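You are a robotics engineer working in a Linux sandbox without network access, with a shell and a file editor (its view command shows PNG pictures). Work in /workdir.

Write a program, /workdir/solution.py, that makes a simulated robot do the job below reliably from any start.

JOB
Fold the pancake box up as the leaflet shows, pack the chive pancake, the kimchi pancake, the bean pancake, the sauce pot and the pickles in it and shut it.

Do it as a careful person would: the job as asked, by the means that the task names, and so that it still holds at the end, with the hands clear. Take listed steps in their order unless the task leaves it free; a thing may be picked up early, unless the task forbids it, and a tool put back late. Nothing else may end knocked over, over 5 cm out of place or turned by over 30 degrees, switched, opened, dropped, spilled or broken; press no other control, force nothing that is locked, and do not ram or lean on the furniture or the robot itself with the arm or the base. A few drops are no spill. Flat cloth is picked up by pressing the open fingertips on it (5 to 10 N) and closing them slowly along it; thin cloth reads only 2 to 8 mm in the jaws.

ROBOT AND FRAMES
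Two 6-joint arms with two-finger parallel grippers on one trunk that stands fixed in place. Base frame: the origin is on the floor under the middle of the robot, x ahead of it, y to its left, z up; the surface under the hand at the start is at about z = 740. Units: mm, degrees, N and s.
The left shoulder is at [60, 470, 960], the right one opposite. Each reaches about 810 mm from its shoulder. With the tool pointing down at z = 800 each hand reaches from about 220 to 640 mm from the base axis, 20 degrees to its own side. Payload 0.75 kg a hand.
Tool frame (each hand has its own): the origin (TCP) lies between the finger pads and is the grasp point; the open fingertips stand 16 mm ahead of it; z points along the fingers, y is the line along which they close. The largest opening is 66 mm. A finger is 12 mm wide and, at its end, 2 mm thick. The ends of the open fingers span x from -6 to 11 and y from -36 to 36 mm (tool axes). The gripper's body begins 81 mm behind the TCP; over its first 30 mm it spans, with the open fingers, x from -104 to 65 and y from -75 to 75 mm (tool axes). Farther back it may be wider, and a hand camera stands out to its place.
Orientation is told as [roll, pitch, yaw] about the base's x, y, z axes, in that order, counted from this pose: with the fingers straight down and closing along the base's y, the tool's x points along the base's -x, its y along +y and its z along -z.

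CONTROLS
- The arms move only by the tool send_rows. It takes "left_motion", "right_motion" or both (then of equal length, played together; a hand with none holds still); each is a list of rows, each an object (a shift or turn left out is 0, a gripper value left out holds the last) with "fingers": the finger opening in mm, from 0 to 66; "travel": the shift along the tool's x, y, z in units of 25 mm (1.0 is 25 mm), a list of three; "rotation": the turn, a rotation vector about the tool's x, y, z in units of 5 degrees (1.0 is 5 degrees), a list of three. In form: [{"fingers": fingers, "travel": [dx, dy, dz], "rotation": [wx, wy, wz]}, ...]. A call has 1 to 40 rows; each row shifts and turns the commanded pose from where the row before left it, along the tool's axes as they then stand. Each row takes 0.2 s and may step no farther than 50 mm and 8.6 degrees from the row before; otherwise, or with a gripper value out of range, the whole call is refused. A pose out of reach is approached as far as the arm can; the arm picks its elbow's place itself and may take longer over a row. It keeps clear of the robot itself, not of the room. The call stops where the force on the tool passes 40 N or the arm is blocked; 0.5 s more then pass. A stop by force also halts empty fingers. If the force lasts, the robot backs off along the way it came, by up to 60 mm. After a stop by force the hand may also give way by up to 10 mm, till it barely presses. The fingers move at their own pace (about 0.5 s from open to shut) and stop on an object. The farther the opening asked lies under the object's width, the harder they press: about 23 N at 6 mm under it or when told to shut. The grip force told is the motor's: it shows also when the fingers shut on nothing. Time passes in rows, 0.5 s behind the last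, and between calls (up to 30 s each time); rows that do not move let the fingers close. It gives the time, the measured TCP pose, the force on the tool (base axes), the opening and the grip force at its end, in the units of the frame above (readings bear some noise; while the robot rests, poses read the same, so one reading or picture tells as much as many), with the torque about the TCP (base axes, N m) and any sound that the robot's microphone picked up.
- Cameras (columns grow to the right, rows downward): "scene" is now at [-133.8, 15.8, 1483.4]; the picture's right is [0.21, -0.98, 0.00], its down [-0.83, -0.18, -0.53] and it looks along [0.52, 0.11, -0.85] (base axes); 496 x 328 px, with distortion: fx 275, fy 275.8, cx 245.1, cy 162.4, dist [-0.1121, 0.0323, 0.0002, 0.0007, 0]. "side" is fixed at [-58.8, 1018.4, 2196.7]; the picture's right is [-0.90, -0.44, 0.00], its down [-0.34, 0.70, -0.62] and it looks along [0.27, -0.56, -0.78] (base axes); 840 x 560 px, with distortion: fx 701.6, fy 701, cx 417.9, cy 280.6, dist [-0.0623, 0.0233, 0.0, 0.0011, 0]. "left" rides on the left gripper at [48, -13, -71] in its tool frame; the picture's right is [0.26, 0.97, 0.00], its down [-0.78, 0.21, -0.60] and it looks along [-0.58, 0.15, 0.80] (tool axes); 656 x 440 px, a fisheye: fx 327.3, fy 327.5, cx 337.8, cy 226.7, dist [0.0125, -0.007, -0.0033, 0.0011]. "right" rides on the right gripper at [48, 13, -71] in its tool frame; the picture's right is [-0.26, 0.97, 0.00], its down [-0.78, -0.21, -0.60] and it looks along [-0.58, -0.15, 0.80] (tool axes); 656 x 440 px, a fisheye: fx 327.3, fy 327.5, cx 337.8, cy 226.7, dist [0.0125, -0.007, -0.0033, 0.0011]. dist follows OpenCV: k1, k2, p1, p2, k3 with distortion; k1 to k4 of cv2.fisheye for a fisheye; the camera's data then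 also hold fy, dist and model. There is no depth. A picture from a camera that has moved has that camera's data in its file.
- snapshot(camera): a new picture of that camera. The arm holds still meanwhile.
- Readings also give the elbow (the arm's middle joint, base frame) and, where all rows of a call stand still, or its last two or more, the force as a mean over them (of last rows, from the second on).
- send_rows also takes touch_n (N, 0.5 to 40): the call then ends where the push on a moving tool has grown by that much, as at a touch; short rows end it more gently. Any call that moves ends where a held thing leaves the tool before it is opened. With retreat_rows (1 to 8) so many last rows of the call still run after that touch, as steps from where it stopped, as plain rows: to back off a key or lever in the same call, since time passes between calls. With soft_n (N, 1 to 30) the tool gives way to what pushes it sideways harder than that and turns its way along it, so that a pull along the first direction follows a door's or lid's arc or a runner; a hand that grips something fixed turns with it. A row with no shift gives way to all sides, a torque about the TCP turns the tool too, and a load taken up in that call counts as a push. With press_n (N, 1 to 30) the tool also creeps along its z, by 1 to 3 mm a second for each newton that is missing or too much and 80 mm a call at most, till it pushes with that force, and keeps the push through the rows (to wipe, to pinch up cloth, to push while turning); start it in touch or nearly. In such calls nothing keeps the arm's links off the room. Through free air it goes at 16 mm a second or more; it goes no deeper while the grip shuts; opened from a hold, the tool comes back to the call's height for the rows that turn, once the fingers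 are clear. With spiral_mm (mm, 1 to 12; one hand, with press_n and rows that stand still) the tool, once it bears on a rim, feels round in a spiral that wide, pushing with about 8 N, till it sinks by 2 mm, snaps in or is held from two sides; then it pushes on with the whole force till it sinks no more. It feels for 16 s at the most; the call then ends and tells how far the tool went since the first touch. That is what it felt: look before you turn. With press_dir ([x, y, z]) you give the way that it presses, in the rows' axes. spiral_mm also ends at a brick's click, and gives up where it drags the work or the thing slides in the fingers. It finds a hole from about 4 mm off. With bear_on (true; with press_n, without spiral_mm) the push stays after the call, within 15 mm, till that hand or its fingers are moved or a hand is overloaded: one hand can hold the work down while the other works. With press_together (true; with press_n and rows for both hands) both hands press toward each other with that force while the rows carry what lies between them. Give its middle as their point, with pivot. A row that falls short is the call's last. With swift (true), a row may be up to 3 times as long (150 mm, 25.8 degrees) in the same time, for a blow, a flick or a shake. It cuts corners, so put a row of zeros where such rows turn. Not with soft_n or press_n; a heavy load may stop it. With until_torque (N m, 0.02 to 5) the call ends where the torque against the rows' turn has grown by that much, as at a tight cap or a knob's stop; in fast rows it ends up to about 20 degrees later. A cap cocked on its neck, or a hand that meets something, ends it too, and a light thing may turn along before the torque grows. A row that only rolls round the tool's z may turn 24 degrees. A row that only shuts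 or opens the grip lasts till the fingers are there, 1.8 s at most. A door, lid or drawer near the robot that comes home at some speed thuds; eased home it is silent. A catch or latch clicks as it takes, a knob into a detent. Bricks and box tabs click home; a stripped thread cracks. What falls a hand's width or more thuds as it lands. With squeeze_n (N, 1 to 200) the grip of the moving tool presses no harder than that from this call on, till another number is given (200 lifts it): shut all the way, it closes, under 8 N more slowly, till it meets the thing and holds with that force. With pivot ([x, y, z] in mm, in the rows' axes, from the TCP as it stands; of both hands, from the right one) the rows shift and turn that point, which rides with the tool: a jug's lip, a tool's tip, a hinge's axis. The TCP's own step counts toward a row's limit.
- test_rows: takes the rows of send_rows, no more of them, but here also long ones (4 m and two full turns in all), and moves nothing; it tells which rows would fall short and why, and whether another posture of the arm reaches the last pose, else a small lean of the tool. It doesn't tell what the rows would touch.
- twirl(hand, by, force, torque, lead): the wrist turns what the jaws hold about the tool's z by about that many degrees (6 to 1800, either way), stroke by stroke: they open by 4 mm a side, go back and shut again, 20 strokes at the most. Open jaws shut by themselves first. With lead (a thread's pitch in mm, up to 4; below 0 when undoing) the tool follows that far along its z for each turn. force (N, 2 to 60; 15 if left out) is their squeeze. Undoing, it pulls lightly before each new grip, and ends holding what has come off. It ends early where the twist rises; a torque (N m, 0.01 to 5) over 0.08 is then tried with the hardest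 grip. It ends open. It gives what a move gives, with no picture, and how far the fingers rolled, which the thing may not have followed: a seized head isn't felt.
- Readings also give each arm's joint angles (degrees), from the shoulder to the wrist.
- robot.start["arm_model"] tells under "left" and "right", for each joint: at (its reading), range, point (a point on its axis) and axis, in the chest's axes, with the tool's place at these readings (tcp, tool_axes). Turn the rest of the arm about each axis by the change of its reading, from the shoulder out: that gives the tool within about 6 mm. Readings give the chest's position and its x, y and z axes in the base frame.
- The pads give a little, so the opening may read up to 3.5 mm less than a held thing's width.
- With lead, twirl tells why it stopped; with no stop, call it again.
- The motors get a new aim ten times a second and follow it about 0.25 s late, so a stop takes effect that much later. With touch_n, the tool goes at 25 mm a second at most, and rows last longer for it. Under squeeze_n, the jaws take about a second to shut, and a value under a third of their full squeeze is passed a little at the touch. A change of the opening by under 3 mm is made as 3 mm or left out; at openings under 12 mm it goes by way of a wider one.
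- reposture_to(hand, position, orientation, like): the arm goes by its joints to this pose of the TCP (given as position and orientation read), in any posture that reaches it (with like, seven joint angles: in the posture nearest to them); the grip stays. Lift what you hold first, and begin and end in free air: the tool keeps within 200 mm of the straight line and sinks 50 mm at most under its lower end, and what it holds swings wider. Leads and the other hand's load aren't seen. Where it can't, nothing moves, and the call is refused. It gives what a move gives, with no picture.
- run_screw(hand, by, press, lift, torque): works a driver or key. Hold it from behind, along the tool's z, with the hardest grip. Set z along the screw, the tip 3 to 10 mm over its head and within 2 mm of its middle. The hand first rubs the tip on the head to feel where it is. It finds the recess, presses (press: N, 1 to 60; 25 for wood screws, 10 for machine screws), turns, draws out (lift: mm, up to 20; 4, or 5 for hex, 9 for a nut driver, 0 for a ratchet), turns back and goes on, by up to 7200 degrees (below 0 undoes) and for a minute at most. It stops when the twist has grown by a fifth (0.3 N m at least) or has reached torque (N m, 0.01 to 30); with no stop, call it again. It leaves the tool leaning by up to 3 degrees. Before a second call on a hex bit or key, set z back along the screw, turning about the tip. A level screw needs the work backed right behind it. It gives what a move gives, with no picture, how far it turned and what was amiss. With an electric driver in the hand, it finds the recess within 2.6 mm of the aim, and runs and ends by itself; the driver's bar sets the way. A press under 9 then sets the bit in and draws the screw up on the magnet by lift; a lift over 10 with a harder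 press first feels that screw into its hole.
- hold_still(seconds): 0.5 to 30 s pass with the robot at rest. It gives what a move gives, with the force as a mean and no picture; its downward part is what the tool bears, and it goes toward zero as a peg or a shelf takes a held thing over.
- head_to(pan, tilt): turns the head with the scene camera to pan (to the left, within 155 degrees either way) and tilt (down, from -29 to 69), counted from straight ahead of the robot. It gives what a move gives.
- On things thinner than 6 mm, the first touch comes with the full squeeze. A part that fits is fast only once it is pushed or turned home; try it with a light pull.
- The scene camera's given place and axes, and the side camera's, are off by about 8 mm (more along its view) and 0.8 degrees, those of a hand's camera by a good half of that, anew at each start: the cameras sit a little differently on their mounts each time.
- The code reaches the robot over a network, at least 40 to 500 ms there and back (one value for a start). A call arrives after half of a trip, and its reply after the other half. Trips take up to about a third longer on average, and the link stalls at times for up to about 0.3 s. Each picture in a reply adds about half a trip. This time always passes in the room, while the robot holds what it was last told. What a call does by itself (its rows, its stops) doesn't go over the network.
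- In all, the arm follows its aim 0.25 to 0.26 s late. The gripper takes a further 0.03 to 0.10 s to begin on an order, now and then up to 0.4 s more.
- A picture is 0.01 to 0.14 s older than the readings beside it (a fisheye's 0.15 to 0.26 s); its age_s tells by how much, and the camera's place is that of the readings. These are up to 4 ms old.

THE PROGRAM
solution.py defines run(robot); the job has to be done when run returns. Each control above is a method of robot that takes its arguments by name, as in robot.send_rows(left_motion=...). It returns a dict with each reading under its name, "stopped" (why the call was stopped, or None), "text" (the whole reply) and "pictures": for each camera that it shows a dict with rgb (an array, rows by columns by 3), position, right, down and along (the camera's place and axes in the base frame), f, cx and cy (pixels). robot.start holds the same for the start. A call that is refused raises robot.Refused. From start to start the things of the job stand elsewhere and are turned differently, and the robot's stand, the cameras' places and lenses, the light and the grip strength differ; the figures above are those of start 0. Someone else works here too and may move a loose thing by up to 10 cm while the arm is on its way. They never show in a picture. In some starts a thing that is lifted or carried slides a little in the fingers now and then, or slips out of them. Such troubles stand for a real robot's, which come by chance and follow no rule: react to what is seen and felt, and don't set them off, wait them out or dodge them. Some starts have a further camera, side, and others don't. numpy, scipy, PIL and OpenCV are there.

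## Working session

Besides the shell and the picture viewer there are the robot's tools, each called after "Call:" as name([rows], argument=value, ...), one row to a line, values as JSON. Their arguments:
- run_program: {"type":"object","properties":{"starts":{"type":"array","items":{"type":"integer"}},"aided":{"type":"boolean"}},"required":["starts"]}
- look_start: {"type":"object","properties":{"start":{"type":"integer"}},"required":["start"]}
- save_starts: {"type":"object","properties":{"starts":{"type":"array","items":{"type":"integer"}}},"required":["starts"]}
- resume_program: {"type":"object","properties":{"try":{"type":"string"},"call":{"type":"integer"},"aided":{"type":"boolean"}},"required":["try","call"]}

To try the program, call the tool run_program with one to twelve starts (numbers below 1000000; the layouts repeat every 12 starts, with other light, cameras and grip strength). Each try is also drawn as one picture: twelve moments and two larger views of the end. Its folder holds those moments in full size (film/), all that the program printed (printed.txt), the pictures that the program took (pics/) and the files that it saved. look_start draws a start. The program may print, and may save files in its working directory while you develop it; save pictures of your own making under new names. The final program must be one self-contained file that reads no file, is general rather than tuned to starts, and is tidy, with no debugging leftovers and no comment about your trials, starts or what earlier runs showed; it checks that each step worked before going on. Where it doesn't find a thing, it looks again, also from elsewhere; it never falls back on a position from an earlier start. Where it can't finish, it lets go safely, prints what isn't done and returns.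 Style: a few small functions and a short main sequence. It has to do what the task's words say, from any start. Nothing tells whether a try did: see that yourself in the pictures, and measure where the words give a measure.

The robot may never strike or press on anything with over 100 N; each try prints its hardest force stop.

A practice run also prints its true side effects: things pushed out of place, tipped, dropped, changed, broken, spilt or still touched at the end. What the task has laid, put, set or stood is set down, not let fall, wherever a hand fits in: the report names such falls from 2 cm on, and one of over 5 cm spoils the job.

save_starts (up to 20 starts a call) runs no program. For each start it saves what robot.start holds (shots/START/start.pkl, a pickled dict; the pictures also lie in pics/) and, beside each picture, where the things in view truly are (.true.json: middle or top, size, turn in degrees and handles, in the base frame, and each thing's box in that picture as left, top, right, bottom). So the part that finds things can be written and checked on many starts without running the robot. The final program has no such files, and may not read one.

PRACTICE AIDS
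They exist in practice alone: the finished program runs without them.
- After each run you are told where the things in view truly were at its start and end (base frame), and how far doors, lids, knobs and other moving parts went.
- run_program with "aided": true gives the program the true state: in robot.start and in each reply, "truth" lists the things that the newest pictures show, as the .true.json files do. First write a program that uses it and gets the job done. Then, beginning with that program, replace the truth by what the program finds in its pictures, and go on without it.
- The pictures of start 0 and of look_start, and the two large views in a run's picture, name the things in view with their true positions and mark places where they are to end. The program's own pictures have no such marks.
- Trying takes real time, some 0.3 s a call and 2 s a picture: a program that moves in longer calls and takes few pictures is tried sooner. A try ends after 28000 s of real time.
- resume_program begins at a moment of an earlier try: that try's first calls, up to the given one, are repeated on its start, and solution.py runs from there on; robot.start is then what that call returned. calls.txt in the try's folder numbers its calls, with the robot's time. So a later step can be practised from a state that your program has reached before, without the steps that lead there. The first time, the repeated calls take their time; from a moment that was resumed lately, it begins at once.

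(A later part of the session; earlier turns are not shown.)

```bash
cd /workdir/w; cat core.py rig.py box.py
```

```text
import re
import cv2
import numpy as np
from contextlib import contextmanager, suppress
from dataclasses import dataclass, replace
from scipy.spatial import cKDTree
from scipy.spatial.transform import Rotation

# ---------------------------------------------------------------- geometry

X, Y, Z = np.eye(3)
DOWN = np.diag([-1.0, 1.0, -1.0])
TABLE = 740.0


def rot(axis, degrees):
    """Rotation matrix about a unit axis."""
    return cv2.Rodrigues(np.radians(degrees) * np.asarray(axis, float))[0]


def unit(v):
    return np.asarray(v) / (np.linalg.norm(v, axis=-1, keepdims=True) + 1e-12)


def capped(v, most):
    return v * min(1, most / (np.linalg.norm(v) + 1e-12))


def turn_between(a, b):
    """Rotation vector, in degrees and in the axes a, that takes a to b."""
    return Rotation.from_matrix(a.T @ b).as_rotvec(degrees=True)


def sin(degrees):
    return np.sin(np.radians(degrees))


def cos(degrees):
    return np.cos(np.radians(degrees))


def atan(y, x):
    return np.degrees(np.arctan2(y, x))


def acos(x):
    return np.degrees(np.arccos(np.clip(x, -1, 1)))


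# ---------------------------------------------------------------- arms

UPPER, FORE, HAND, CRANK, REACH = 305.9, 300.0, 199.7, 11.3, 597
TIP = np.array([4.1, 0.0, 16.4])
GIVE = np.array([0.6, 0.216, 0.25, 1.5, 0.6, 2.0])  # degrees a joint yields per N m
EASY = np.array([0, 0, 0, 0, 40, 0])


class Arm:
    """One arm: its kinematics, and commands that allow for friction, sag and load."""

    def __init__(self, name, reply):
        self.name = name
        self.shoulder = np.array([60.0, 470.0 if name == "left" else -470.0, 960.0])
        self.signs = np.array([-1, 1, 1, -1, 1, -1]) if name == "left" else np.ones(6)
        self.offsets, self.mount = np.zeros(6), np.zeros(6)
        self.drag = np.array([[.05, .55, .4, .15, .1, .1], [0] * 6, [0, -.1, -.13, -.8, -.5, 0]]).T.copy()
        spread = np.array([[.1, .3, .3, .1, .1, .1], [0, .04, .04, 0, 0, 0], [0, .04, .04, .4, .3, 0]]).T
        self.doubt = np.array([np.diag(s ** 2) for s in spread])
        self.read(reply)
        self.rebase()

    def read(self, reply):
        angles = reply[self.name + "_orientation"]
        self.reading = (np.array(reply[self.name + "_position"], float),
                        Rotation.from_euler("xyz", angles, degrees=True).as_matrix() @ DOWN)
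        self.joints = np.delete(reply[self.name + "_joint angles"], 2) * self.signs
        self.force = np.array(reply[self.name + "_force"], float)  #DEV
        self.opening, self.grip = reply[self.name + "_opening"], reply[self.name + "_grip_force"]

    def rebase(self):
        """Take the measured pose as the commanded one, as the robot does after a stop."""
        self.command, self.unsure = self.reading, True
        self.aim = self.joints + self.offsets
        self.heading, self.trim = np.zeros(6), np.zeros(6)
        self.push = np.zeros(3)
        self.gap = self.opening

    def forward(self, q):
        """Fingertip midpoint and tool axes at the joint angles q."""
        waist = rot(Z, q[0])
        upper, fore = waist @ rot(Y, q[1] + CRANK), waist @ rot(Y, q[1] + q[2])
        axes = fore @ rot(Z, q[3]) @ rot(Y, q[4]) @ rot(Z, q[5])
        return self.shoulder + UPPER * upper[:, 2] + FORE * fore[:, 2] + axes @ (TIP + HAND * Z), axes

    def wrist(self, tip, axes):
        return tip - axes @ (TIP + HAND * Z) - self.shoulder

    def inverse(self, tip, axes, like):
        """The joint angles nearest to `like` that give this pose."""
        wrist = self.wrist(tip, axes)
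        span = np.clip(np.linalg.norm(wrist), 50, REACH)
        waist, slope = atan(wrist[1], wrist[0]), acos(unit(wrist)[2])
        upper = slope - acos((UPPER ** 2 + span ** 2 - FORE ** 2) / (2 * UPPER * span))
        fore = slope + acos((FORE ** 2 + span ** 2 - UPPER ** 2) / (2 * FORE * span))
        m = (rot(Z, waist) @ rot(Y, fore)).T @ axes
        roll, pitch, spin = atan(m[1, 2], m[0, 2]), acos(m[2, 2]), atan(m[2, 1], -m[2, 0])
        arm = [waist, upper - CRANK, fore - upper + CRANK]
        flipped = [roll - np.copysign(180, roll), -pitch, spin - np.copysign(180, spin)]
        return min(np.array([arm + [roll, pitch, spin], arm + flipped]), key=lambda q: abs(q - like).sum())

    def jacobian(self, q):
        """Fingertip travel in mm per degree of each joint."""
        tip = self.forward(q)[0]
        return np.array([self.forward(q + step)[0] - tip for step in 0.01 * np.eye(6)]).T * 100

    def compliance(self):
        """Fingertip travel in mm per newton."""
        jacobian = self.jacobian(self.aim)
        return jacobian * GIVE @ jacobian.T * 0.0573

    def where(self):
        """True fingertip midpoint and tool axes; the pose reading is finer than the joints' readings."""
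        (tip, axes), (read_tip, read_axes) = self.forward(self.joints + self.offsets), self.forward(self.joints)
        tcp, fine_axes = self.reading
        return tip + tcp + fine_axes @ TIP - read_tip, axes @ read_axes.T @ fine_axes

    def drag_terms(self):
        """Per joint: the way it moves, that times its load, and its load from gravity."""
        q = self.aim
        fore = rot(Y, q[1] + q[2])
        rolled = fore @ rot(Z, q[3])
        hand = 0.71 * np.cross(Z, rolled @ rot(Y, q[4]) @ Z)
        elbow = 3.75 * sin(q[1] + q[2]) + hand[1]
        load = np.array([0, elbow + 6.45 * sin(q[1] + CRANK), elbow, hand @ fore[:, 2], hand @ rolled[:, 1], 0])
        return np.c_[self.heading, self.heading * abs(load), load]

    def row(self, q, gap, push):
        """The row that brings the joints to q while the fingertips exert `push`."""
        self.heading = np.clip(self.heading + (q - self.aim) / 0.15, -1, 1)
        self.aim, self.gap, self.push = q, gap, push
        lead = (self.drag_terms() * self.drag).sum(1) + GIVE * (push @ self.jacobian(q)) * 0.0573
        tip, axes = self.forward(q - self.offsets + self.trim + lead)
        old_tcp, old_axes = self.command
        shift, turn = capped(tip - axes @ TIP - old_tcp, 48), capped(turn_between(old_axes, axes), 8.3)
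        self.command = (old_tcp + shift, old_axes @ rot(turn, 1))
        return {"travel": (shift @ old_axes / 25).tolist(), "rotation": (turn / 5).tolist(),
                "fingers": float(np.clip(gap, 0, 66))}

    def learn(self):
        """Refine friction and sag from where a move through free air came to rest."""
        if self.unsure:
            return
        tcp, axes = self.command
        lag = self.inverse(tcp + axes @ TIP, axes, self.joints) - self.joints
        for j, terms in enumerate(self.drag_terms()):
            if abs(terms[0]) > 0.99:
                gain = self.doubt[j] @ terms / (terms @ self.doubt[j] @ terms + 0.15 ** 2)
                self.drag[j] += gain * np.clip(lag[j] - terms @ self.drag[j], -0.6, 0.6)
                self.doubt[j] -= np.outer(gain, terms @ self.doubt[j])


# ---------------------------------------------------------------- motion in the box's frame

class Trouble(Exception):
    """A step that cannot be done."""


class Stopped(Trouble):
    """A move that the robot broke off."""


@dataclass
class Pose:
    """Fingertip midpoint, tool axes, opening and the force to exert, in the box's frame."""
    at: np.ndarray
    axes: np.ndarray
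    gap: float
    push: np.ndarray

    def moved(self, shift, **changes):
        return replace(self, at=self.at + shift, **changes)

    def pushing(self, push):
        return replace(self, push=np.array(push, float))

    def backed(self, distance):
        return self.moved(-distance * self.axes[:, 2])

    def above(self, height):
        return self.moved(max(0, height - self.at[2]) * Z, push=np.zeros(3))


def pose(at, axes, gap=0, finger=None, push=(0, 0, 0)):
    """A pose with the fingertips' midpoint at `at`, or with the fingertip on the side `finger` there."""
    side = 0 if finger is None else np.sign(axes[:, 1] @ finger)
    return Pose(np.array(at, float) - side * gap / 2 * axes[:, 1], axes, gap, np.array(push, float))


def upright(yaw):
    """Tool axes with the fingers down and the back of the hand facing `yaw`."""
    return rot(Z, yaw) @ DOWN


def lean(toward, degrees):
    """The rotation that tips the wrist toward a level direction."""
    return rot(unit(np.cross(Z, toward)), degrees)


class Frame:
    """The box's frame: x away from the robot, y toward the lid, z up; a mirror image if the lid lies right."""

    def __init__(self, origin, toward_lid):
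        self.origin = np.array([origin[0], origin[1], TABLE])
        y = unit([toward_lid[0], toward_lid[1], 0])
        self.sense = np.sign(y[1])
        self.axes = np.c_[self.sense * np.cross(y, Z), y, Z]

    def moved(self, by):
        """Shifted along the robot's x and y, and turned."""
        return Frame(self.origin[:2] + by[:2], rot(Z, by[2]) @ self.axes[:, 1])

    def world(self, points):
        return np.asarray(points) @ self.axes.T + self.origin

    def local(self, points):
        return (points - self.origin) @ self.axes

    def world_pose(self, p):
        return self.world(p.at), self.axes @ p.axes * [1, self.sense, 1]

    def local_pose(self, tip, axes, gap, push):
        return Pose(self.local(tip), self.axes.T @ axes * [1, self.sense, 1], gap, push @ self.axes)


class Rig:
    """Both arms, moved by poses in the box's frame."""

    def __init__(self, robot):
        self.robot = robot
        self.arms = [Arm(name, robot.start) for name in ("left", "right")]
        self.frame = Frame([400, 0], Y)
        self.head_mount = np.zeros(6)
        self.angles, self.foods, self.packed, self.table, self.clicks = {}, {}, [], None, 0

    @property
    def back(self):
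        """The arm on the lid's side."""
        return self.arms[int(self.frame.sense < 0)]

    @property
    def front(self):
        return self.other(self.back)

    def other(self, arm):
        return self.arms[arm is self.arms[0]]

    def side(self, arm):
        return 1 if arm is self.back else -1

    def tilted(self, arm, ahead, aside, yaw):
        """Tool axes that lean away from the robot and toward the arm's own side, and are turned inward."""
        return lean(X, ahead) @ lean(self.side(arm) * Y, aside) @ upright(-self.side(arm) * yaw)

    def call(self, control, **arguments):
        reply = getattr(self.robot, control)(**arguments)
        self.clicks += str(reply.get("heard")).count("click")
        if "left_position" in reply:
            for arm in self.arms:
                arm.read(reply)
        return reply

    def at(self, tip, axes, gap):
        """A pose that is given in the robot's frame."""
        return self.frame.local_pose(np.array(tip, float), axes, gap, 0 * Z)

    def aimed(self, arm):
        return self.frame.local_pose(*arm.forward(arm.aim), arm.gap, arm.push)

    def reached(self, arm):
        return self.frame.local_pose(*arm.where(), arm.opening, arm.push)

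    def line(self, arm, poses, step):
        """Joint targets, a row each, along straight lines through the poses."""
        q, a, targets = arm.aim, self.aimed(arm), []
        for b in poses:
            turn = turn_between(a.axes, b.axes)
            rows = max(np.linalg.norm(b.at - a.at) / step, np.linalg.norm(turn) / min(step, 6),
                       np.linalg.norm(b.push - a.push) / 3)
            for s in np.linspace(0, 1, int(rows) + 2)[1:]:
                p = Pose(a.at + s * (b.at - a.at), a.axes @ rot(turn, s), 0, 0)
                q = arm.inverse(*self.frame.world_pose(p), q)
                targets.append((q, a.gap + s * (b.gap - a.gap), self.frame.axes @ (a.push + s * (b.push - a.push))))
            a = b
        return targets

    def swing(self, arm, goal, step=35):
        """Joint targets that turn the wrist's joints evenly while the fingertips go straight."""
        tip, axes = self.frame.world_pose(goal)
        first, last = arm.aim, arm.inverse(tip, axes, EASY)
        start = arm.forward(first)[0]
        rows = max(np.linalg.norm(tip - start), 4 * abs(last - first).sum()) / step
        targets = []
        for s in np.linspace(0, 1, int(rows) + 2)[1:]:
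            q = first + s * (last - first)
            for _ in range(4):
                jacobian = arm.jacobian(q)[:, :3]
                miss = start + s * (tip - start) - arm.forward(q)[0]
                q[:3] += np.linalg.solve(jacobian.T @ jacobian + 3 * np.eye(3), jacobian.T @ miss)
            targets.append((q, goal.gap, np.zeros(3)))
        return targets

    def play(self, plans, wait=1, **options):
        """Send joint targets; an arm without any keeps its own."""
        plans = {arm: plans.get(arm, [(arm.aim, arm.gap, arm.push)]) for arm in self.arms}
        done, count = 0, max(map(len, plans.values())) + wait
        while done < count:
            batch = range(done, min(done + 40, count))
            rows = {arm.name + "_motion": [arm.row(*plan[min(i, len(plan) - 1)]) for i in batch]
                    for arm, plan in plans.items()}
            stop = self.call("send_rows", **rows, **options)["stopped"]
            if not stop:
                done += 40
            elif "left the tool" in stop:
                done += max(1, int(re.findall(r"\d+", stop + " 1")[0]))
                for arm in self.arms:
                    arm.command, arm.unsure = arm.reading, True
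            else:
                for arm in self.arms:
                    arm.rebase()
                raise Stopped(stop)
        for arm in self.arms:
            arm.aim = arm.inverse(*arm.forward(arm.aim), arm.joints)

    def go(self, arm, *poses, step=20, **options):
        self.play({arm: self.line(arm, poses, step)}, **options)

    def reposture(self, arm, tcp, axes, like):
        """Command a pose outright, so that the commanded pose is known again."""
        angles = Rotation.from_matrix(axes @ DOWN).as_euler("xyz", degrees=True)
        with suppress(self.robot.Refused):
            self.call("reposture_to", hand=arm.name, position=list(map(float, tcp)), orientation=angles.tolist(),
                      like=np.insert(like * arm.signs, 2, 0).tolist())
            arm.command, arm.unsure = (np.array(tcp, float), axes), False

    def travel(self, goals, height=110):
        """Take one or both arms up, across and down to poses in free air."""
        def leg(plans):
            if plans:
                self.play(plans)
                for moved in plans:
                    moved.learn()
        here = {arm: self.aimed(arm) for arm in goals}
        leg({arm: self.line(arm, [p.above(0), p.above(height)], 25) for arm, p in here.items() if p.at[2] < height - 1})
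        for arm in goals:
            arm.trim[:] = 0
            if arm.unsure:
                self.reposture(arm, *arm.command, arm.joints)
        leg({arm: self.swing(arm, p.above(height)) for arm, p in goals.items()})
        leg({arm: self.line(arm, [p], 20) for arm, p in goals.items() if p.at[2] < height - 1})

    def settle(self, arm, within=1.0):
        """Take out what is left of the position error, in free air."""
        goal = arm.aim
        for _ in range(3):
            if np.linalg.norm(arm.where()[0] - arm.forward(goal)[0]) < within:
                break
            arm.aim = arm.joints + arm.offsets
            miss = goal - arm.aim
            miss[3:] = 0
            arm.aim = goal - miss
            arm.trim += np.where(miss * arm.heading > 0, miss, 0) * (abs(arm.heading) > 0.99)
            self.play({arm: [(goal, arm.gap, arm.push)]})

    def approach(self, arm, goal, height=110):
        self.travel({arm: goal}, height)
        self.settle(arm)

    def let_go(self):
        """Open both hands a little and draw them back."""
        for arm in self.arms:
            loose = self.aimed(arm).moved(0, gap=min(arm.opening + 16, 66), push=0 * Z)
            with suppress(Stopped):
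                self.go(arm, loose, wait=3, squeeze_n=200)
                self.go(arm, loose.backed(50), step=10)

    @contextmanager
    def trying(self):
        """Let go if a move is broken off, so that the step can be begun again."""
        try:
            yield
        except Stopped:
            self.let_go()


# ---------------------------------------------------------------- the box

def both_halves(half):
    return half + [(-x, y) for x, y in half[::-1]]


def blank():
    """Each panel's parent, the way it runs from its crease, the crease's place that way, and its outline."""
    panels = {
        "base": (None, X, 0, both_halves([(101.5, -96.5), (101.5, 96.5)])),
        "front": ("base", -Y, 96.5, both_halves([(101.5, -96.5), (101.5, -144.7)])),
        "top": ("front", -Y, 144.7, both_halves([(99, -144.7), (98.5, -151.2)])),
        "inner": ("top", -Y, 151.2, both_halves([(98.5, -151.2), (95.5, -197)])),
        "back": ("base", Y, 96.5, both_halves([(101.5, 96.5), (101.5, 144.7)])),
        "lid": ("back", Y, 144.7, both_halves([(97, 144.7), (97, 328)])),
        "flap": ("lid", Y, 328, both_halves([(92.4, 328), (80.5, 368)]))}
    for s, end in ((1, "far "), (-1, "near ")):
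        for name, parent, way, crease, outline in (
                ("side", "base", s * X, 101.5, [(101.5, -93.3), (149.7, -93.3), (149.7, 93.3), (101.5, 93.3)]),
                ("front ear", end + "side", -Y, 93.3,
                 [(103.5, -93.3), (103.5, -152.4), (137.7, -152.4), (147.7, -131.5), (147.7, -93.3)]),
                ("back ear", end + "side", Y, 93.3,
                 [(103.5, 93.3), (103.5, 149), (137.7, 149), (147.7, 129), (147.7, 93.3)]),
                ("tab", "inner", -Y, 197, [(36, -197), (38, -200), (72, -200), (74, -197)]),
                ("wing", "lid", s * X, 97, [(97, 149), (105, 153), (115.2, 159.8), (125.2, 172.8),
                                            (137, 194.5), (137, 305.5), (97, 321.5)])):
            panels[end + name] = (parent, way, crease, [(s * x, y) for x, y in outline])
    return panels


PANELS = blank()
LID_PARTS = ("back", "lid", "far wing", "near wing", "flap")


def folded(name, points, angles):
    """Where points of a panel of the flat blank lie when the creases stand at these angles."""
    while name:
        parent, way, crease, _ = PANELS[name]
        hinge = crease * way + 1.5 * Z
        points, name = (points - hinge) @ rot(np.cross(way, Z), angles.get(name, 0)).T + hinge, parent
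    return points
```

```bash
cd /workdir/w; cat eyes.py pack.py main.py; cat x2.py; cat steps.py
```

```text
# ---------------------------------------------------------------- looking

def raw_view(rig, camera):
    return view_of(rig.call("snapshot", camera=camera)["pictures"][camera])


def corrected(view, arm, joints, errors):
    """A hand's view, given the offsets of the arm's six joints and the six errors of its camera's mount."""
    (tip, axes), (read_tip, read_axes) = arm.forward(joints + errors[:6]), arm.forward(joints)
    view, turn = view.moved(errors[6:]), axes @ read_axes.T
    return View(view.picture, tip + turn @ (view.origin - read_tip), turn @ view.axes)


def hand_view(rig, arm):
    return corrected(raw_view(rig, arm.name), arm, arm.joints, np.r_[arm.offsets, arm.mount])


def head_view(rig):
    """The table as the head sees it, with both hands out of the way."""
    rig.travel({arm: rig.at(arm.shoulder * [0, 1.1, 0] + [300, 0, 1040], DOWN, 66) for arm in rig.arms}, 260)
    return raw_view(rig, "scene").moved(rig.head_mount)


def find_box(rig, view):
    """Where the box roughly lies, from the head's view."""
    parts = [card(rig.angles, [name]) for name in PANELS]
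    turns = range(-40, 41, 2) if rig.angles else range(1, 360, 2)
    score, frame = search(view, parts, [rig.frame.moved([0, 0, turn]) for turn in turns])
    if score < 0.4:
        raise Trouble("the box is not to be seen")
    return frame.moved(fit(lambda by: [(view, card(rig.angles).within(frame.moved(by)))], [10, 10, 3], [6, 3, 2])[0])


STATIONS = [(-60, 150, 90, 0, 10, 45), (-70, 120, 70, -15, 25, 0), (0, 140, 70, -10, 35, 90), (30, 200, 110, 10, 20, 120),
            (-80, 230, 140, 15, 0, 60), (-70, 130, 120, 20, 40, 20), (-40, 250, 180, 10, 45, 70), (-100, 130, 170, -10, 15, -30)]


def calibrate(rig):
    """Look at the flat box from many sides, and fit its place with the errors of the joints and cameras."""
    head = head_view(rig)
    frame, flat, shots = find_box(rig, head), card({}), []
    rig.frame = Frame([400, 0], Y)
    for x, y, z, *tilt in STATIONS:
        rig.travel({arm: pose([x, rig.side(arm) * y, z], rig.tilted(arm, *tilt), 66) for arm in rig.arms}, 0)
        for index, arm in enumerate(rig.arms):
            fingers = finger_edges(arm.opening).placed(*arm.reading)
            shots.append((index, raw_view(rig, arm.name), arm.joints, fingers))

    def scene(values):
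        shape = flat.within(frame.moved(values[30:]))
        pairs = [(head.moved(values[24:30]), shape)]
        for index, view, joints, fingers in shots:
            errors = values[12 * index:12 * index + 12]
            pairs += [(corrected(view, rig.arms[index], joints, errors), shape), (view.moved(errors[6:]), fingers)]
        return pairs
    spreads = 2 * [1, 0.5, 0.5, 2.5, 1.5, 2.5, 4, 4, 4, 0.35, 0.35, 0.35] + [8, 8, 12, 0.7, 0.7, 0.7, 20, 20, 2]
    values, _, agreeing = fit(scene, spreads, [45, 30, 20, 12, 6, 4, 4])
    rig.say(f'calibrated {sorted(agreeing[1::2])[:3]} {values[:6]} {values[12:18]}')  #DEV
    if sorted(agreeing[1::2])[2] < 50:
        return False
    for arm, errors in zip(rig.arms, (values[:12], values[12:24])):
        arm.offsets, arm.mount, arm.aim = errors[:6], errors[6:], arm.aim + errors[:6]
    rig.head_mount, rig.frame = values[24:30], frame.moved(values[30:])
    rig.table = table_top(head.moved(rig.head_mount))
    return True


def watch(rig, *arms):
    """Take hands to where they overlook the box."""
    def post(arm):
        if arm is rig.back and "back" in rig.angles:
            return pose([-35, 210, 280], rig.tilted(arm, 14, -6, 15), 66)
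        return pose([-35, rig.side(arm) * 135, 170], rig.tilted(arm, 16, 10, 15), 66)
    rig.travel({arm: post(arm) for arm in arms}, 250 if rig.back in arms and "back" in rig.angles else 110)


def refit(rig, views):
    """Fit the box's place and its loose creases to its outline. Tells how many edge points agree."""
    loose = [name for name in rig.angles if name in LID_PARTS or "inner" not in rig.angles]

    def state(by):
        return rig.frame.moved(by), {**rig.angles, **{name: rig.angles[name] + a for name, a in zip(loose, by[3:])}}

    def scene(by):
        frame, angles = state(by)
        shape = card(angles).within(frame)
        return [(view, shape) for view in views]
    by, _, agreeing = fit(scene, [30, 30, 12] + [12] * len(loose), [45, 30, 20, 12, 6, 4, 3])
    rig.frame, rig.angles = state(by)
    return sum(agreeing)


def flutes(view, frame, angles, ear):
    """How clearly the corrugation shows where an ear's upper edge would be."""
    corners = np.array(PANELS[ear][3])
    ys = np.linspace(abs(corners[4, 1]) + 8, abs(corners[2, 1]), 100)
    edge = np.c_[np.interp(ys, abs(corners[:1:-1, 1]), corners[:1:-1, 0]), np.sign(corners[0, 1]) * ys, np.full(100, 1.5)]
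    light = np.log(view.colours(view.pixels(frame.world(folded(ear, edge, angles))[None]))[..., 0] + 30)
    return abs(np.mean(np.clip(light - cv2.blur(light, (15, 1)), -0.15, 0.15) * np.exp(2j * np.pi * ys / 7.5)))


def sweep(rig, views, name):
    """Try a crease at all its angles, with the crease that carries it, and keep what agrees best."""
    parent, now = PANELS[name][0], rig.angles.setdefault(name, 0)

    def outline(angles):
        shape = card(angles).within(rig.frame)
        found = sum(len(np.unique(sight(view, shape, 3)[1] // 7, axis=0)) for view in views)
        return found - abs(angles[name] - now) / 15

    def ribs(angles):
        return sum(flutes(view, rig.frame, angles, name) for view in views)
    if parent not in ("base", "back"):
        sweep(rig, views, parent)
    if name.endswith(" ear"):
        trials = [{name: a, parent: rig.angles[parent] + b} for a in range(-40, 125) for b in (-1.5, 0, 1.5)]
    elif name in ("back", "lid"):
        trials = [{"back": b, "lid": total - b} for b in range(0, 91, 10) for total in range(b - 10, 3 * b + 40, 2) if total < b + 96]
    else:
        trials = [{name: a} for a in range(0, 125, 2)]
    rig.angles = max(({**rig.angles, **trial} for trial in trials), key=ribs if name.endswith(" ear") else outline)
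    return refit(rig, views)


def examine(rig, views, unsure):
    agreeing = refit(rig, views)
    for name in unsure:
        agreeing = sweep(rig, views, name)
    return agreeing


def look(rig, *unsure):
    """Find the box's place anew with the free hands' cameras, and the angles of the creases named."""
    for _ in range(3):
        views = [hand_view(rig, arm) for arm in rig.arms if not arm.push.any()]
        rig.before()  #DEV
        agreeing = examine(rig, views, unsure)
        agreeing = rig.truly(views, unsure, agreeing)  #DEV
        if agreeing > 45 * len(views):
            return
        rig.frame = find_box(rig, head_view(rig))
        watch(rig, *rig.arms)
    raise Trouble("the box does not look as it should")


# ---------------------------------------------------------------- the food

LOOKOUTS = [(470, 370, 200, 0), (350, 250, 180, 0), (530, 420, 190, 25), (270, 400, 190, 0), (400, 520, 190, 10),
            (550, 240, 180, 25), (610, 450, 170, 25), (380, 370, 190, 10), (270, 570, 200, 0), (270, 220, 200, 0),
            (320, 60, 200, 10), (420, 80, 200, 15)]
ANY_YAW = range(0, 180, 10)


def survey(rig, foods):
    """Look over the table with both hands till these foods have been seen."""
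    missing = list(foods)
    for x, y, z, pitch in LOOKOUTS:
        goals = {arm: rig.at([x, y * np.sign(arm.shoulder[1]), TABLE + z], lean(-X, pitch) @ DOWN, 66)
                 for arm in rig.arms if y > 150 or arm is rig.front}
        rig.travel({arm: goal.above(headroom(rig, arm) + 20) for arm, goal in goals.items()}, headroom(rig, rig.back))
        for view in [hand_view(rig, arm) for arm in goals]:
            for food in list(missing):
                if place_seen := spot(view, food):
                    rig.foods[food] = place_seen[:2]
                    missing.remove(food)
        if not missing:
            return
    raise Trouble(f"the {missing[0].name} is not to be seen")


def headroom(rig, arm):
    """How high an arm's fingertips must go to pass over the box."""
    return max(80, card(rig.angles).edges[:, 0, 2].max() + 35 if arm is rig.back else 0) if rig.angles else 50


def grip_for(arm, middle, yaws, pitch):
    """The easiest tool axes of this pitch that reach a spot with the jaws along one of the yaws, or None."""
    options = []
    for axes in [upright(yaw + half) @ rot(Y, -pitch) for yaw in yaws for half in (0, 180)]:
        tips = middle, middle + 100 * Z
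        q = np.max([abs(arm.inverse(tip, axes, EASY)) for tip in tips], 0)
        if max(np.linalg.norm(arm.wrist(tip, axes)) for tip in tips) < 582 and q[1] < 68 and q[4] < 120 and q[5] < 150:
            options.append((q[3] + q[5], axes))
    return min(options, key=lambda option: option[0], default=(0, None))[1]


def yaws_of(food, yaw):
    return [yaw] if food.length > food.width else ANY_YAW


def locate(rig, arm, food):
    """Find a food from close above, starting where it was last seen."""
    for aside, most_off in ((0, 5), (0, 6), (30, 7), (-30, 9), (15, 11), (-15, 20)):
        middle, yaw = rig.foods[food]
        grips = (grip_for(arm, middle, yaws, pitch) for yaws in (yaws_of(food, yaw), ANY_YAW) for pitch in range(0, 49, 8))
        axes = next((axes for axes in grips if axes is not None), None)
        if axes is None:
            raise Trouble(f"the {food.name} lies out of reach")
        above = rig.at(middle + 95 * Z + axes @ [22, aside, 0] - 40 * axes[:, 2] * [1, 1, 0], axes, 66)
        far = np.linalg.norm((above.at - rig.aimed(arm).at)[:2]) > 70
        rig.travel({arm: above}, headroom(rig, arm) if far else 80)
        beside = [(other, *rig.foods[other]) for other in rig.packed if other.length > other.width]
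        place_seen = spot(hand_view(rig, arm), food, 3 * (abs(rig.frame.local(middle)) < 100).all(), beside)
        rig.say(f'locate {food.name} {place_seen and (place_seen[0] - middle, round(place_seen[2], 1))}')  #DEV
        if not place_seen:
            survey(rig, [food])
            continue
        rig.foods[food] = place_seen[:2]
        if np.linalg.norm(place_seen[0] - middle) < 25 and place_seen[2] < most_off:
            return place_seen[:2]
    raise Trouble(f"the {food.name} is not to be seen clearly")


def pick_up(rig, arm, food, grip):
    """Lift a food gently, unless it has been moved meanwhile. Tells whether the hand has it."""
    rig.approach(arm, grip.moved(25 * Z), 60)
    share = share_seen(hand_view(rig, arm), food, *rig.foods[food])
    rig.say(f'there {share:.2f}')  #DEV
    if share < 0.55:
        return False
    rig.go(arm, grip, step=8)
    rig.say('down', arm)  #DEV
    rig.go(arm, grip.moved(0, gap=0.85 * food.width), wait=8, squeeze_n=4)
    rig.say(f'grip {arm.opening:.1f} {arm.grip:.1f}')  #DEV
    rig.go(arm, rig.aimed(arm).moved(18 * Z), step=6)
    return holding(rig, arm, food)


def holding(rig, arm, food):
    """Whether a food is felt or seen between the fingers."""
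    tip, axes = arm.where()
    share = share_seen(hand_view(rig, arm), food, tip - (food.height - 12) * Z, atan(axes[1, 0], axes[0, 0]))
    rig.say(f'holding {share:.2f} {arm.opening:.1f} {arm.grip:.1f}')  #DEV
    return share > 0.3 or arm.grip > 1.5


def set_down(rig, arm, food, grip):
    """Take a lifted food to its goal and lower it there. Tells whether it stayed in the hand so far."""
    height, grip = headroom(rig, arm), grip.moved(0, gap=arm.gap)
    rig.go(arm, rig.aimed(arm).above(height), step=12)
    rig.play({arm: rig.swing(arm, grip.above(height), 20)})
    rig.go(arm, grip.above(65), step=15)
    if not holding(rig, arm, food):
        return False
    rig.settle(arm)
    rig.go(arm, grip.moved(10 * Z), step=8)
    rig.go(arm, grip, step=3, wait=2)
    rig.say('set', arm)  #DEV
    return True


def carry(rig, arm, food, goal, yaws, steepest):
    """Pick a food up and set it down at `goal`. Tells whether the arm reaches both places."""
    middle, yaw = rig.foods[food]
    for pitch in range(0, steepest + 1, 4):
        take, leave = grip_for(arm, middle, yaws_of(food, yaw), pitch), grip_for(arm, goal, yaws, pitch)
        if take is not None and leave is not None:
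            break
    else:
        return False
    depth = max(food.height - 14, 3 + heel(take))
    start, end = (rig.at(at + depth * Z + 8 * axes[:, 2] * [1, 1, 0], axes, 66) for at, axes in ((middle, take), (goal, leave)))
    if pick_up(rig, arm, food, start) and set_down(rig, arm, food, end):
        rig.foods[food] = goal, atan(leave[1, 0], leave[0, 0])
    loose = rig.aimed(arm).moved(0, gap=max(arm.gap, food.width + 4))
    rig.go(arm, loose, wait=4)
    rig.go(arm, loose.above(70), step=10, squeeze_n=200)
    return True


def rake(rig, arm, food):
    """Draw a food that lies too far off for a grip nearer, with both fingertips behind it."""
    middle, yaw = rig.foods[food]
    away = unit((middle - arm.shoulder) * [1, 1, 0])
    if food.length > food.width:
        away = max((rot(Z, yaw + turn) @ X for turn in (0, 90, 180, 270)), key=away.dot)
    axes = upright(atan(away[1], away[0])) @ rot(Y, -34)
    behind = middle + (22 + max(food.width, food.length * abs(away @ rot(Z, yaw) @ X)) / 2) * away + 7 * Z
    rig.approach(arm, rig.at(behind + 25 * Z, axes, 40), 60)
    rig.go(arm, rig.at(behind, axes, 40), rig.at(behind - 100 * away, axes, 40), rig.at(behind - 90 * away, axes, 40), step=6)
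    rig.foods[food] = middle - 90 * away, yaw


def work_room(rig):
    """Points of the table that the box passes over, and that the hands come close to as they fold it."""
    frames = [on_the_way(rig.frame, x, share) for x, share in ((460, 0.4), (460, 0.7), (460, 1), (415, 1), (370, 1))]
    hands = on_the_way(rig.frame, 395, 1).world([(x, y, 0) for x in (-40, 20) for y in (-215, 400, 430, 460)])
    return cKDTree(np.vstack([frame.world(card({}).edges[:, 0]) for frame in frames] + [hands]))


def set_aside(rig, arm, food):
    """Move a food to the nearest free spot within easy reach."""
    spots = rig.table
    room = work_room(rig).query(spots)[0]
    for other, (middle, _) in rig.foods.items():
        if other is not food:
            room = np.minimum(room, np.linalg.norm(spots - middle, axis=1) - other.length / 2)
    reach = np.linalg.norm((spots - arm.shoulder)[:, :2], axis=1)
    cost = (np.linalg.norm(spots - rig.foods[food][0], axis=1) + 30 * np.maximum(0, food.length / 2 + 32 - room)
            + 30 * np.maximum(0, abs(reach - 420) - 130))
    if not carry(rig, arm, food, spots[cost.argmin()], ANY_YAW, 32):
        rake(rig, arm, food)


def arm_for(rig, food):
    return rig.arms[int(rig.foods[food][0][1] < 0)]


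def clear_table(rig):
    """Find the food, and move what lies in the way of the folding."""
    survey(rig, FOODS)
    for food in FOODS:
        arm, room = arm_for(rig, food), work_room(rig)

        def in_the_way(middle, yaw):
            half = (food.length - food.width) / 2 * rot(Z, yaw) @ X
            return room.query([middle - half, middle + half])[0].min() < food.width / 2 + 18
        tries = 0
        while in_the_way(*rig.foods[food]) and in_the_way(*locate(rig, arm, food)):
            if (tries := tries + 1) > 4:
                raise Trouble(f"the {food.name} stays in the way")
            with rig.trying():
                set_aside(rig, arm, food)
            locate(rig, arm, food)


SLOTS = [(45, 32, 90), (-45, 32, 90), (0, -48, 90), (59, -47, 50), (-59, -47, 130)]


def pack(rig, food):
    """Lay a food in its slot in the box; the slots of the long pancakes are on the side of the arm that brings them."""
    arm, (x, y, turn) = arm_for(rig, food), SLOTS[FOODS.index(food)]
    flip = rig.side(arm) if food.height < 20 else -rig.side(arm)
    for _ in range(6):
        watch(rig, *rig.arms)
        look(rig)
        other = rig.other(arm)
        rig.travel({other: rig.aimed(other).moved(90 * rig.side(other) * Y)}, 0)
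        goal, way = rig.frame.world([x, flip * y, 3]), rig.frame.axes @ rot(Z, flip * turn) @ X
        locate(rig, arm, food)
        with rig.trying():
            if not carry(rig, arm, food, goal, [atan(way[1], way[0])], 16):
                set_aside(rig, arm, food)
        middle, yaw = locate(rig, arm, food)
        if np.linalg.norm(middle - goal) < 8 and (food.length == food.width or abs(way @ rot(Z, yaw) @ Y) < sin(10)):
            rig.packed.append(food)
            return
    raise Trouble(f"the {food.name} does not get into the box")


# ---------------------------------------------------------------- shutting

def on_lid(angle):
    """Shut fingers behind the lid, when back wall and lid together have turned by this angle."""
    at = folded("lid", np.array([-40, 295, -2]), {"back": min(angle - 6, 93), "lid": max(6, angle - 93)})
    axes = lean(-X, 10) @ lean(Y, np.interp(angle, [40, 150], [50, 45])) @ DOWN
    return pose(at, axes, push=np.interp(angle, [140, 145], [0, -3]) * Z)


def lower_lid(rig):
    """Swing the lid over till its wings are inside and its flap is just above the front wall."""
    arm, first = rig.back, rig.angles["back"] + 0.75 * rig.angles["lid"] - 4
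    hold(rig, rig.front, 0, -94, (-5, 45, 20), 52, 10)
    rig.travel({arm: on_lid(first).backed(65)}, 250)
    rig.go(arm, *map(on_lid, np.linspace(first, 100, 12)), step=10)
    rig.go(arm, *map(on_lid, range(105, 141, 5)), step=5)
    rig.say('at140', arm)  #DEV
    lifted = rig.aimed(rig.front).above(66)
    rig.go(rig.front, lifted, lifted.moved(10 * Z - 45 * Y))
    rig.go(arm, *map(on_lid, np.linspace(145, 163, 4)), step=5)
    rig.say('low', arm)  #DEV
    rig.angles.update(back=90, lid=73)


def fork(lid, flap, more=0):
    """One fingertip on the lid and the other on the flap, when their creases stand at these angles."""
    angles = {"back": 90, "lid": lid, "flap": flap}
    upper, lower = folded("lid", np.array([35, 298, 0]), angles), folded("flap", np.array([35, 350, 0]), angles)
    span = upper - lower
    return pose(upper + Z, lean(-Y, atan(span[2], span[1])) @ DOWN, np.linalg.norm(span) + more, Y)


def tuck_flap(rig):
    """Bend the flap in behind the front wall, with a finger behind the box as a stop."""
    arm, ready = rig.front, fork(73, min(rig.angles["flap"], 75) - 3, 4)
    rig.travel({arm: ready.moved(15 * Z)})
    rig.go(arm, ready, step=8)
    rig.say('fork', arm)  #DEV
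    stop = pose([0, 100, 36], rig.aimed(rig.back).axes)
    rig.go(rig.back, rig.aimed(rig.back).above(110), stop.moved([0, 25, 60]), stop.moved(25 * Y), stop.pushing(-2 * Y), step=10)
    work(rig, arm, *[fork(73, flap, -2).pushing((flap - 55) / 8 * Y) for flap in (60, 75, 90, 104)], wait=3)
    rig.say('push', arm)  #DEV
    work(rig, arm, *[fork(lid, flap, -2).pushing([0, 5, -2]) for lid, flap in ((77, 102), (81, 97))], step=2)
    rig.say('in', arm)  #DEV
    work(rig, arm, pose([35, -94, 56], rig.aimed(arm).axes, 42, -Y, -3 * Z))


def press_lid(rig):
    """Press the lid down with one fingertip till the other stands on the front wall."""
    level = pose([35, -93, 52], DOWN, 38, -Y, -3 * Z)
    if not rig.front.push.any():
        rig.approach(rig.front, level.above(90))
    work(rig, rig.front, level, level.pushing(-10 * Z), wait=25)
    rig.say('press', rig.front)  #DEV
    rig.play({arm: rig.line(arm, [rig.aimed(arm).above(80)], 5) for arm in rig.arms})
    rig.angles.update(lid=90, flap=90)


def shut(rig):
    """Close the lid, and see that it stays level with the walls."""
    for tries in range(4):
        watch(rig, *rig.arms)
        look(rig, "lid")
        turned = rig.angles["back"] + rig.angles["lid"]
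        if turned > 178:
            return
        if tries < 3:
            with rig.trying():
                if turned < 167:
                    lower_lid(rig)
                    watch(rig, rig.front)
                    look(rig, "flap")
                    tuck_flap(rig)
                press_lid(rig)
    raise Trouble("the lid does not stay down")


# ---------------------------------------------------------------- the job

def get_bearings(rig):
    rig.call("head_to", pan=0, tilt=52)
    if not any(calibrate(rig) for _ in range(3)):
        raise Trouble("the hands' pictures of the box do not agree")


def pack_all(rig):
    for food in FOODS:
        pack(rig, food)


def run(robot):
    rig = Rig(robot)
    to_do = [("finding the box", get_bearings), ("making room", clear_table), ("folding the box", fold_box),
             ("packing the food", pack_all), ("shutting the lid", shut)]
    try:
        while to_do:
            to_do[0][1](rig)
            del to_do[0]
    except (Trouble, robot.Refused) as trouble:
        rig.let_go()
        print(f"Not done: {', '.join(name for name, _ in to_do)} ({trouble}).")

def trial(rig):
    arm,out=rig.back,X
    watch(rig,*rig.arms)
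    def pin(_):
        place(rig,370); hold(rig,rig.front,35,0,SIDE_TILTS['far'][1])
    pinned(rig,rig.front,pin); rig.mark('pinned')
def trial2(rig):
    arm,out=rig.back,X
    rig.approach(arm,pose(155*out+50*Y+14*Z,lean(out,10)@rig.tilted(arm,*SIDE_TILTS['far'][0]),66,out))
    rig.fine=1
    pry(rig,arm,101.5*out+50*Y,out,48.2,rig.tilted(arm,*SIDE_TILTS['far'][0]),7,17,(8,36))
STEPS=[('nside',0),('pinned',trial),('fside',trial2)]


def start(rig):
    rig.call("head_to", pan=0, tilt=52)
    if not any(calibrate(rig) for _ in range(3)):
        raise Trouble("the hands' pictures of the box do not agree")
    rig.anchor()

STEPS = [("start", start), ("clear", clear_table), ("nside", fold_side, "near"), ("fside", fold_side, "far"),
         *[(a[0] + e[0] + "ear", lambda rig, a, e: fold_ear(rig, getattr(rig, a), e), a, e) for a in ("back", "front") for e in ENDS],
         ("front", raise_front), ("lock", lock_front), ("back", raise_back), ("fwing", fold_wing, "far"), ("nwing", fold_wing, "near"), ("flap", fold_flap),
         *[(f.name.split()[0], pack, f) for f in FOODS], ("shut", shut)]
```

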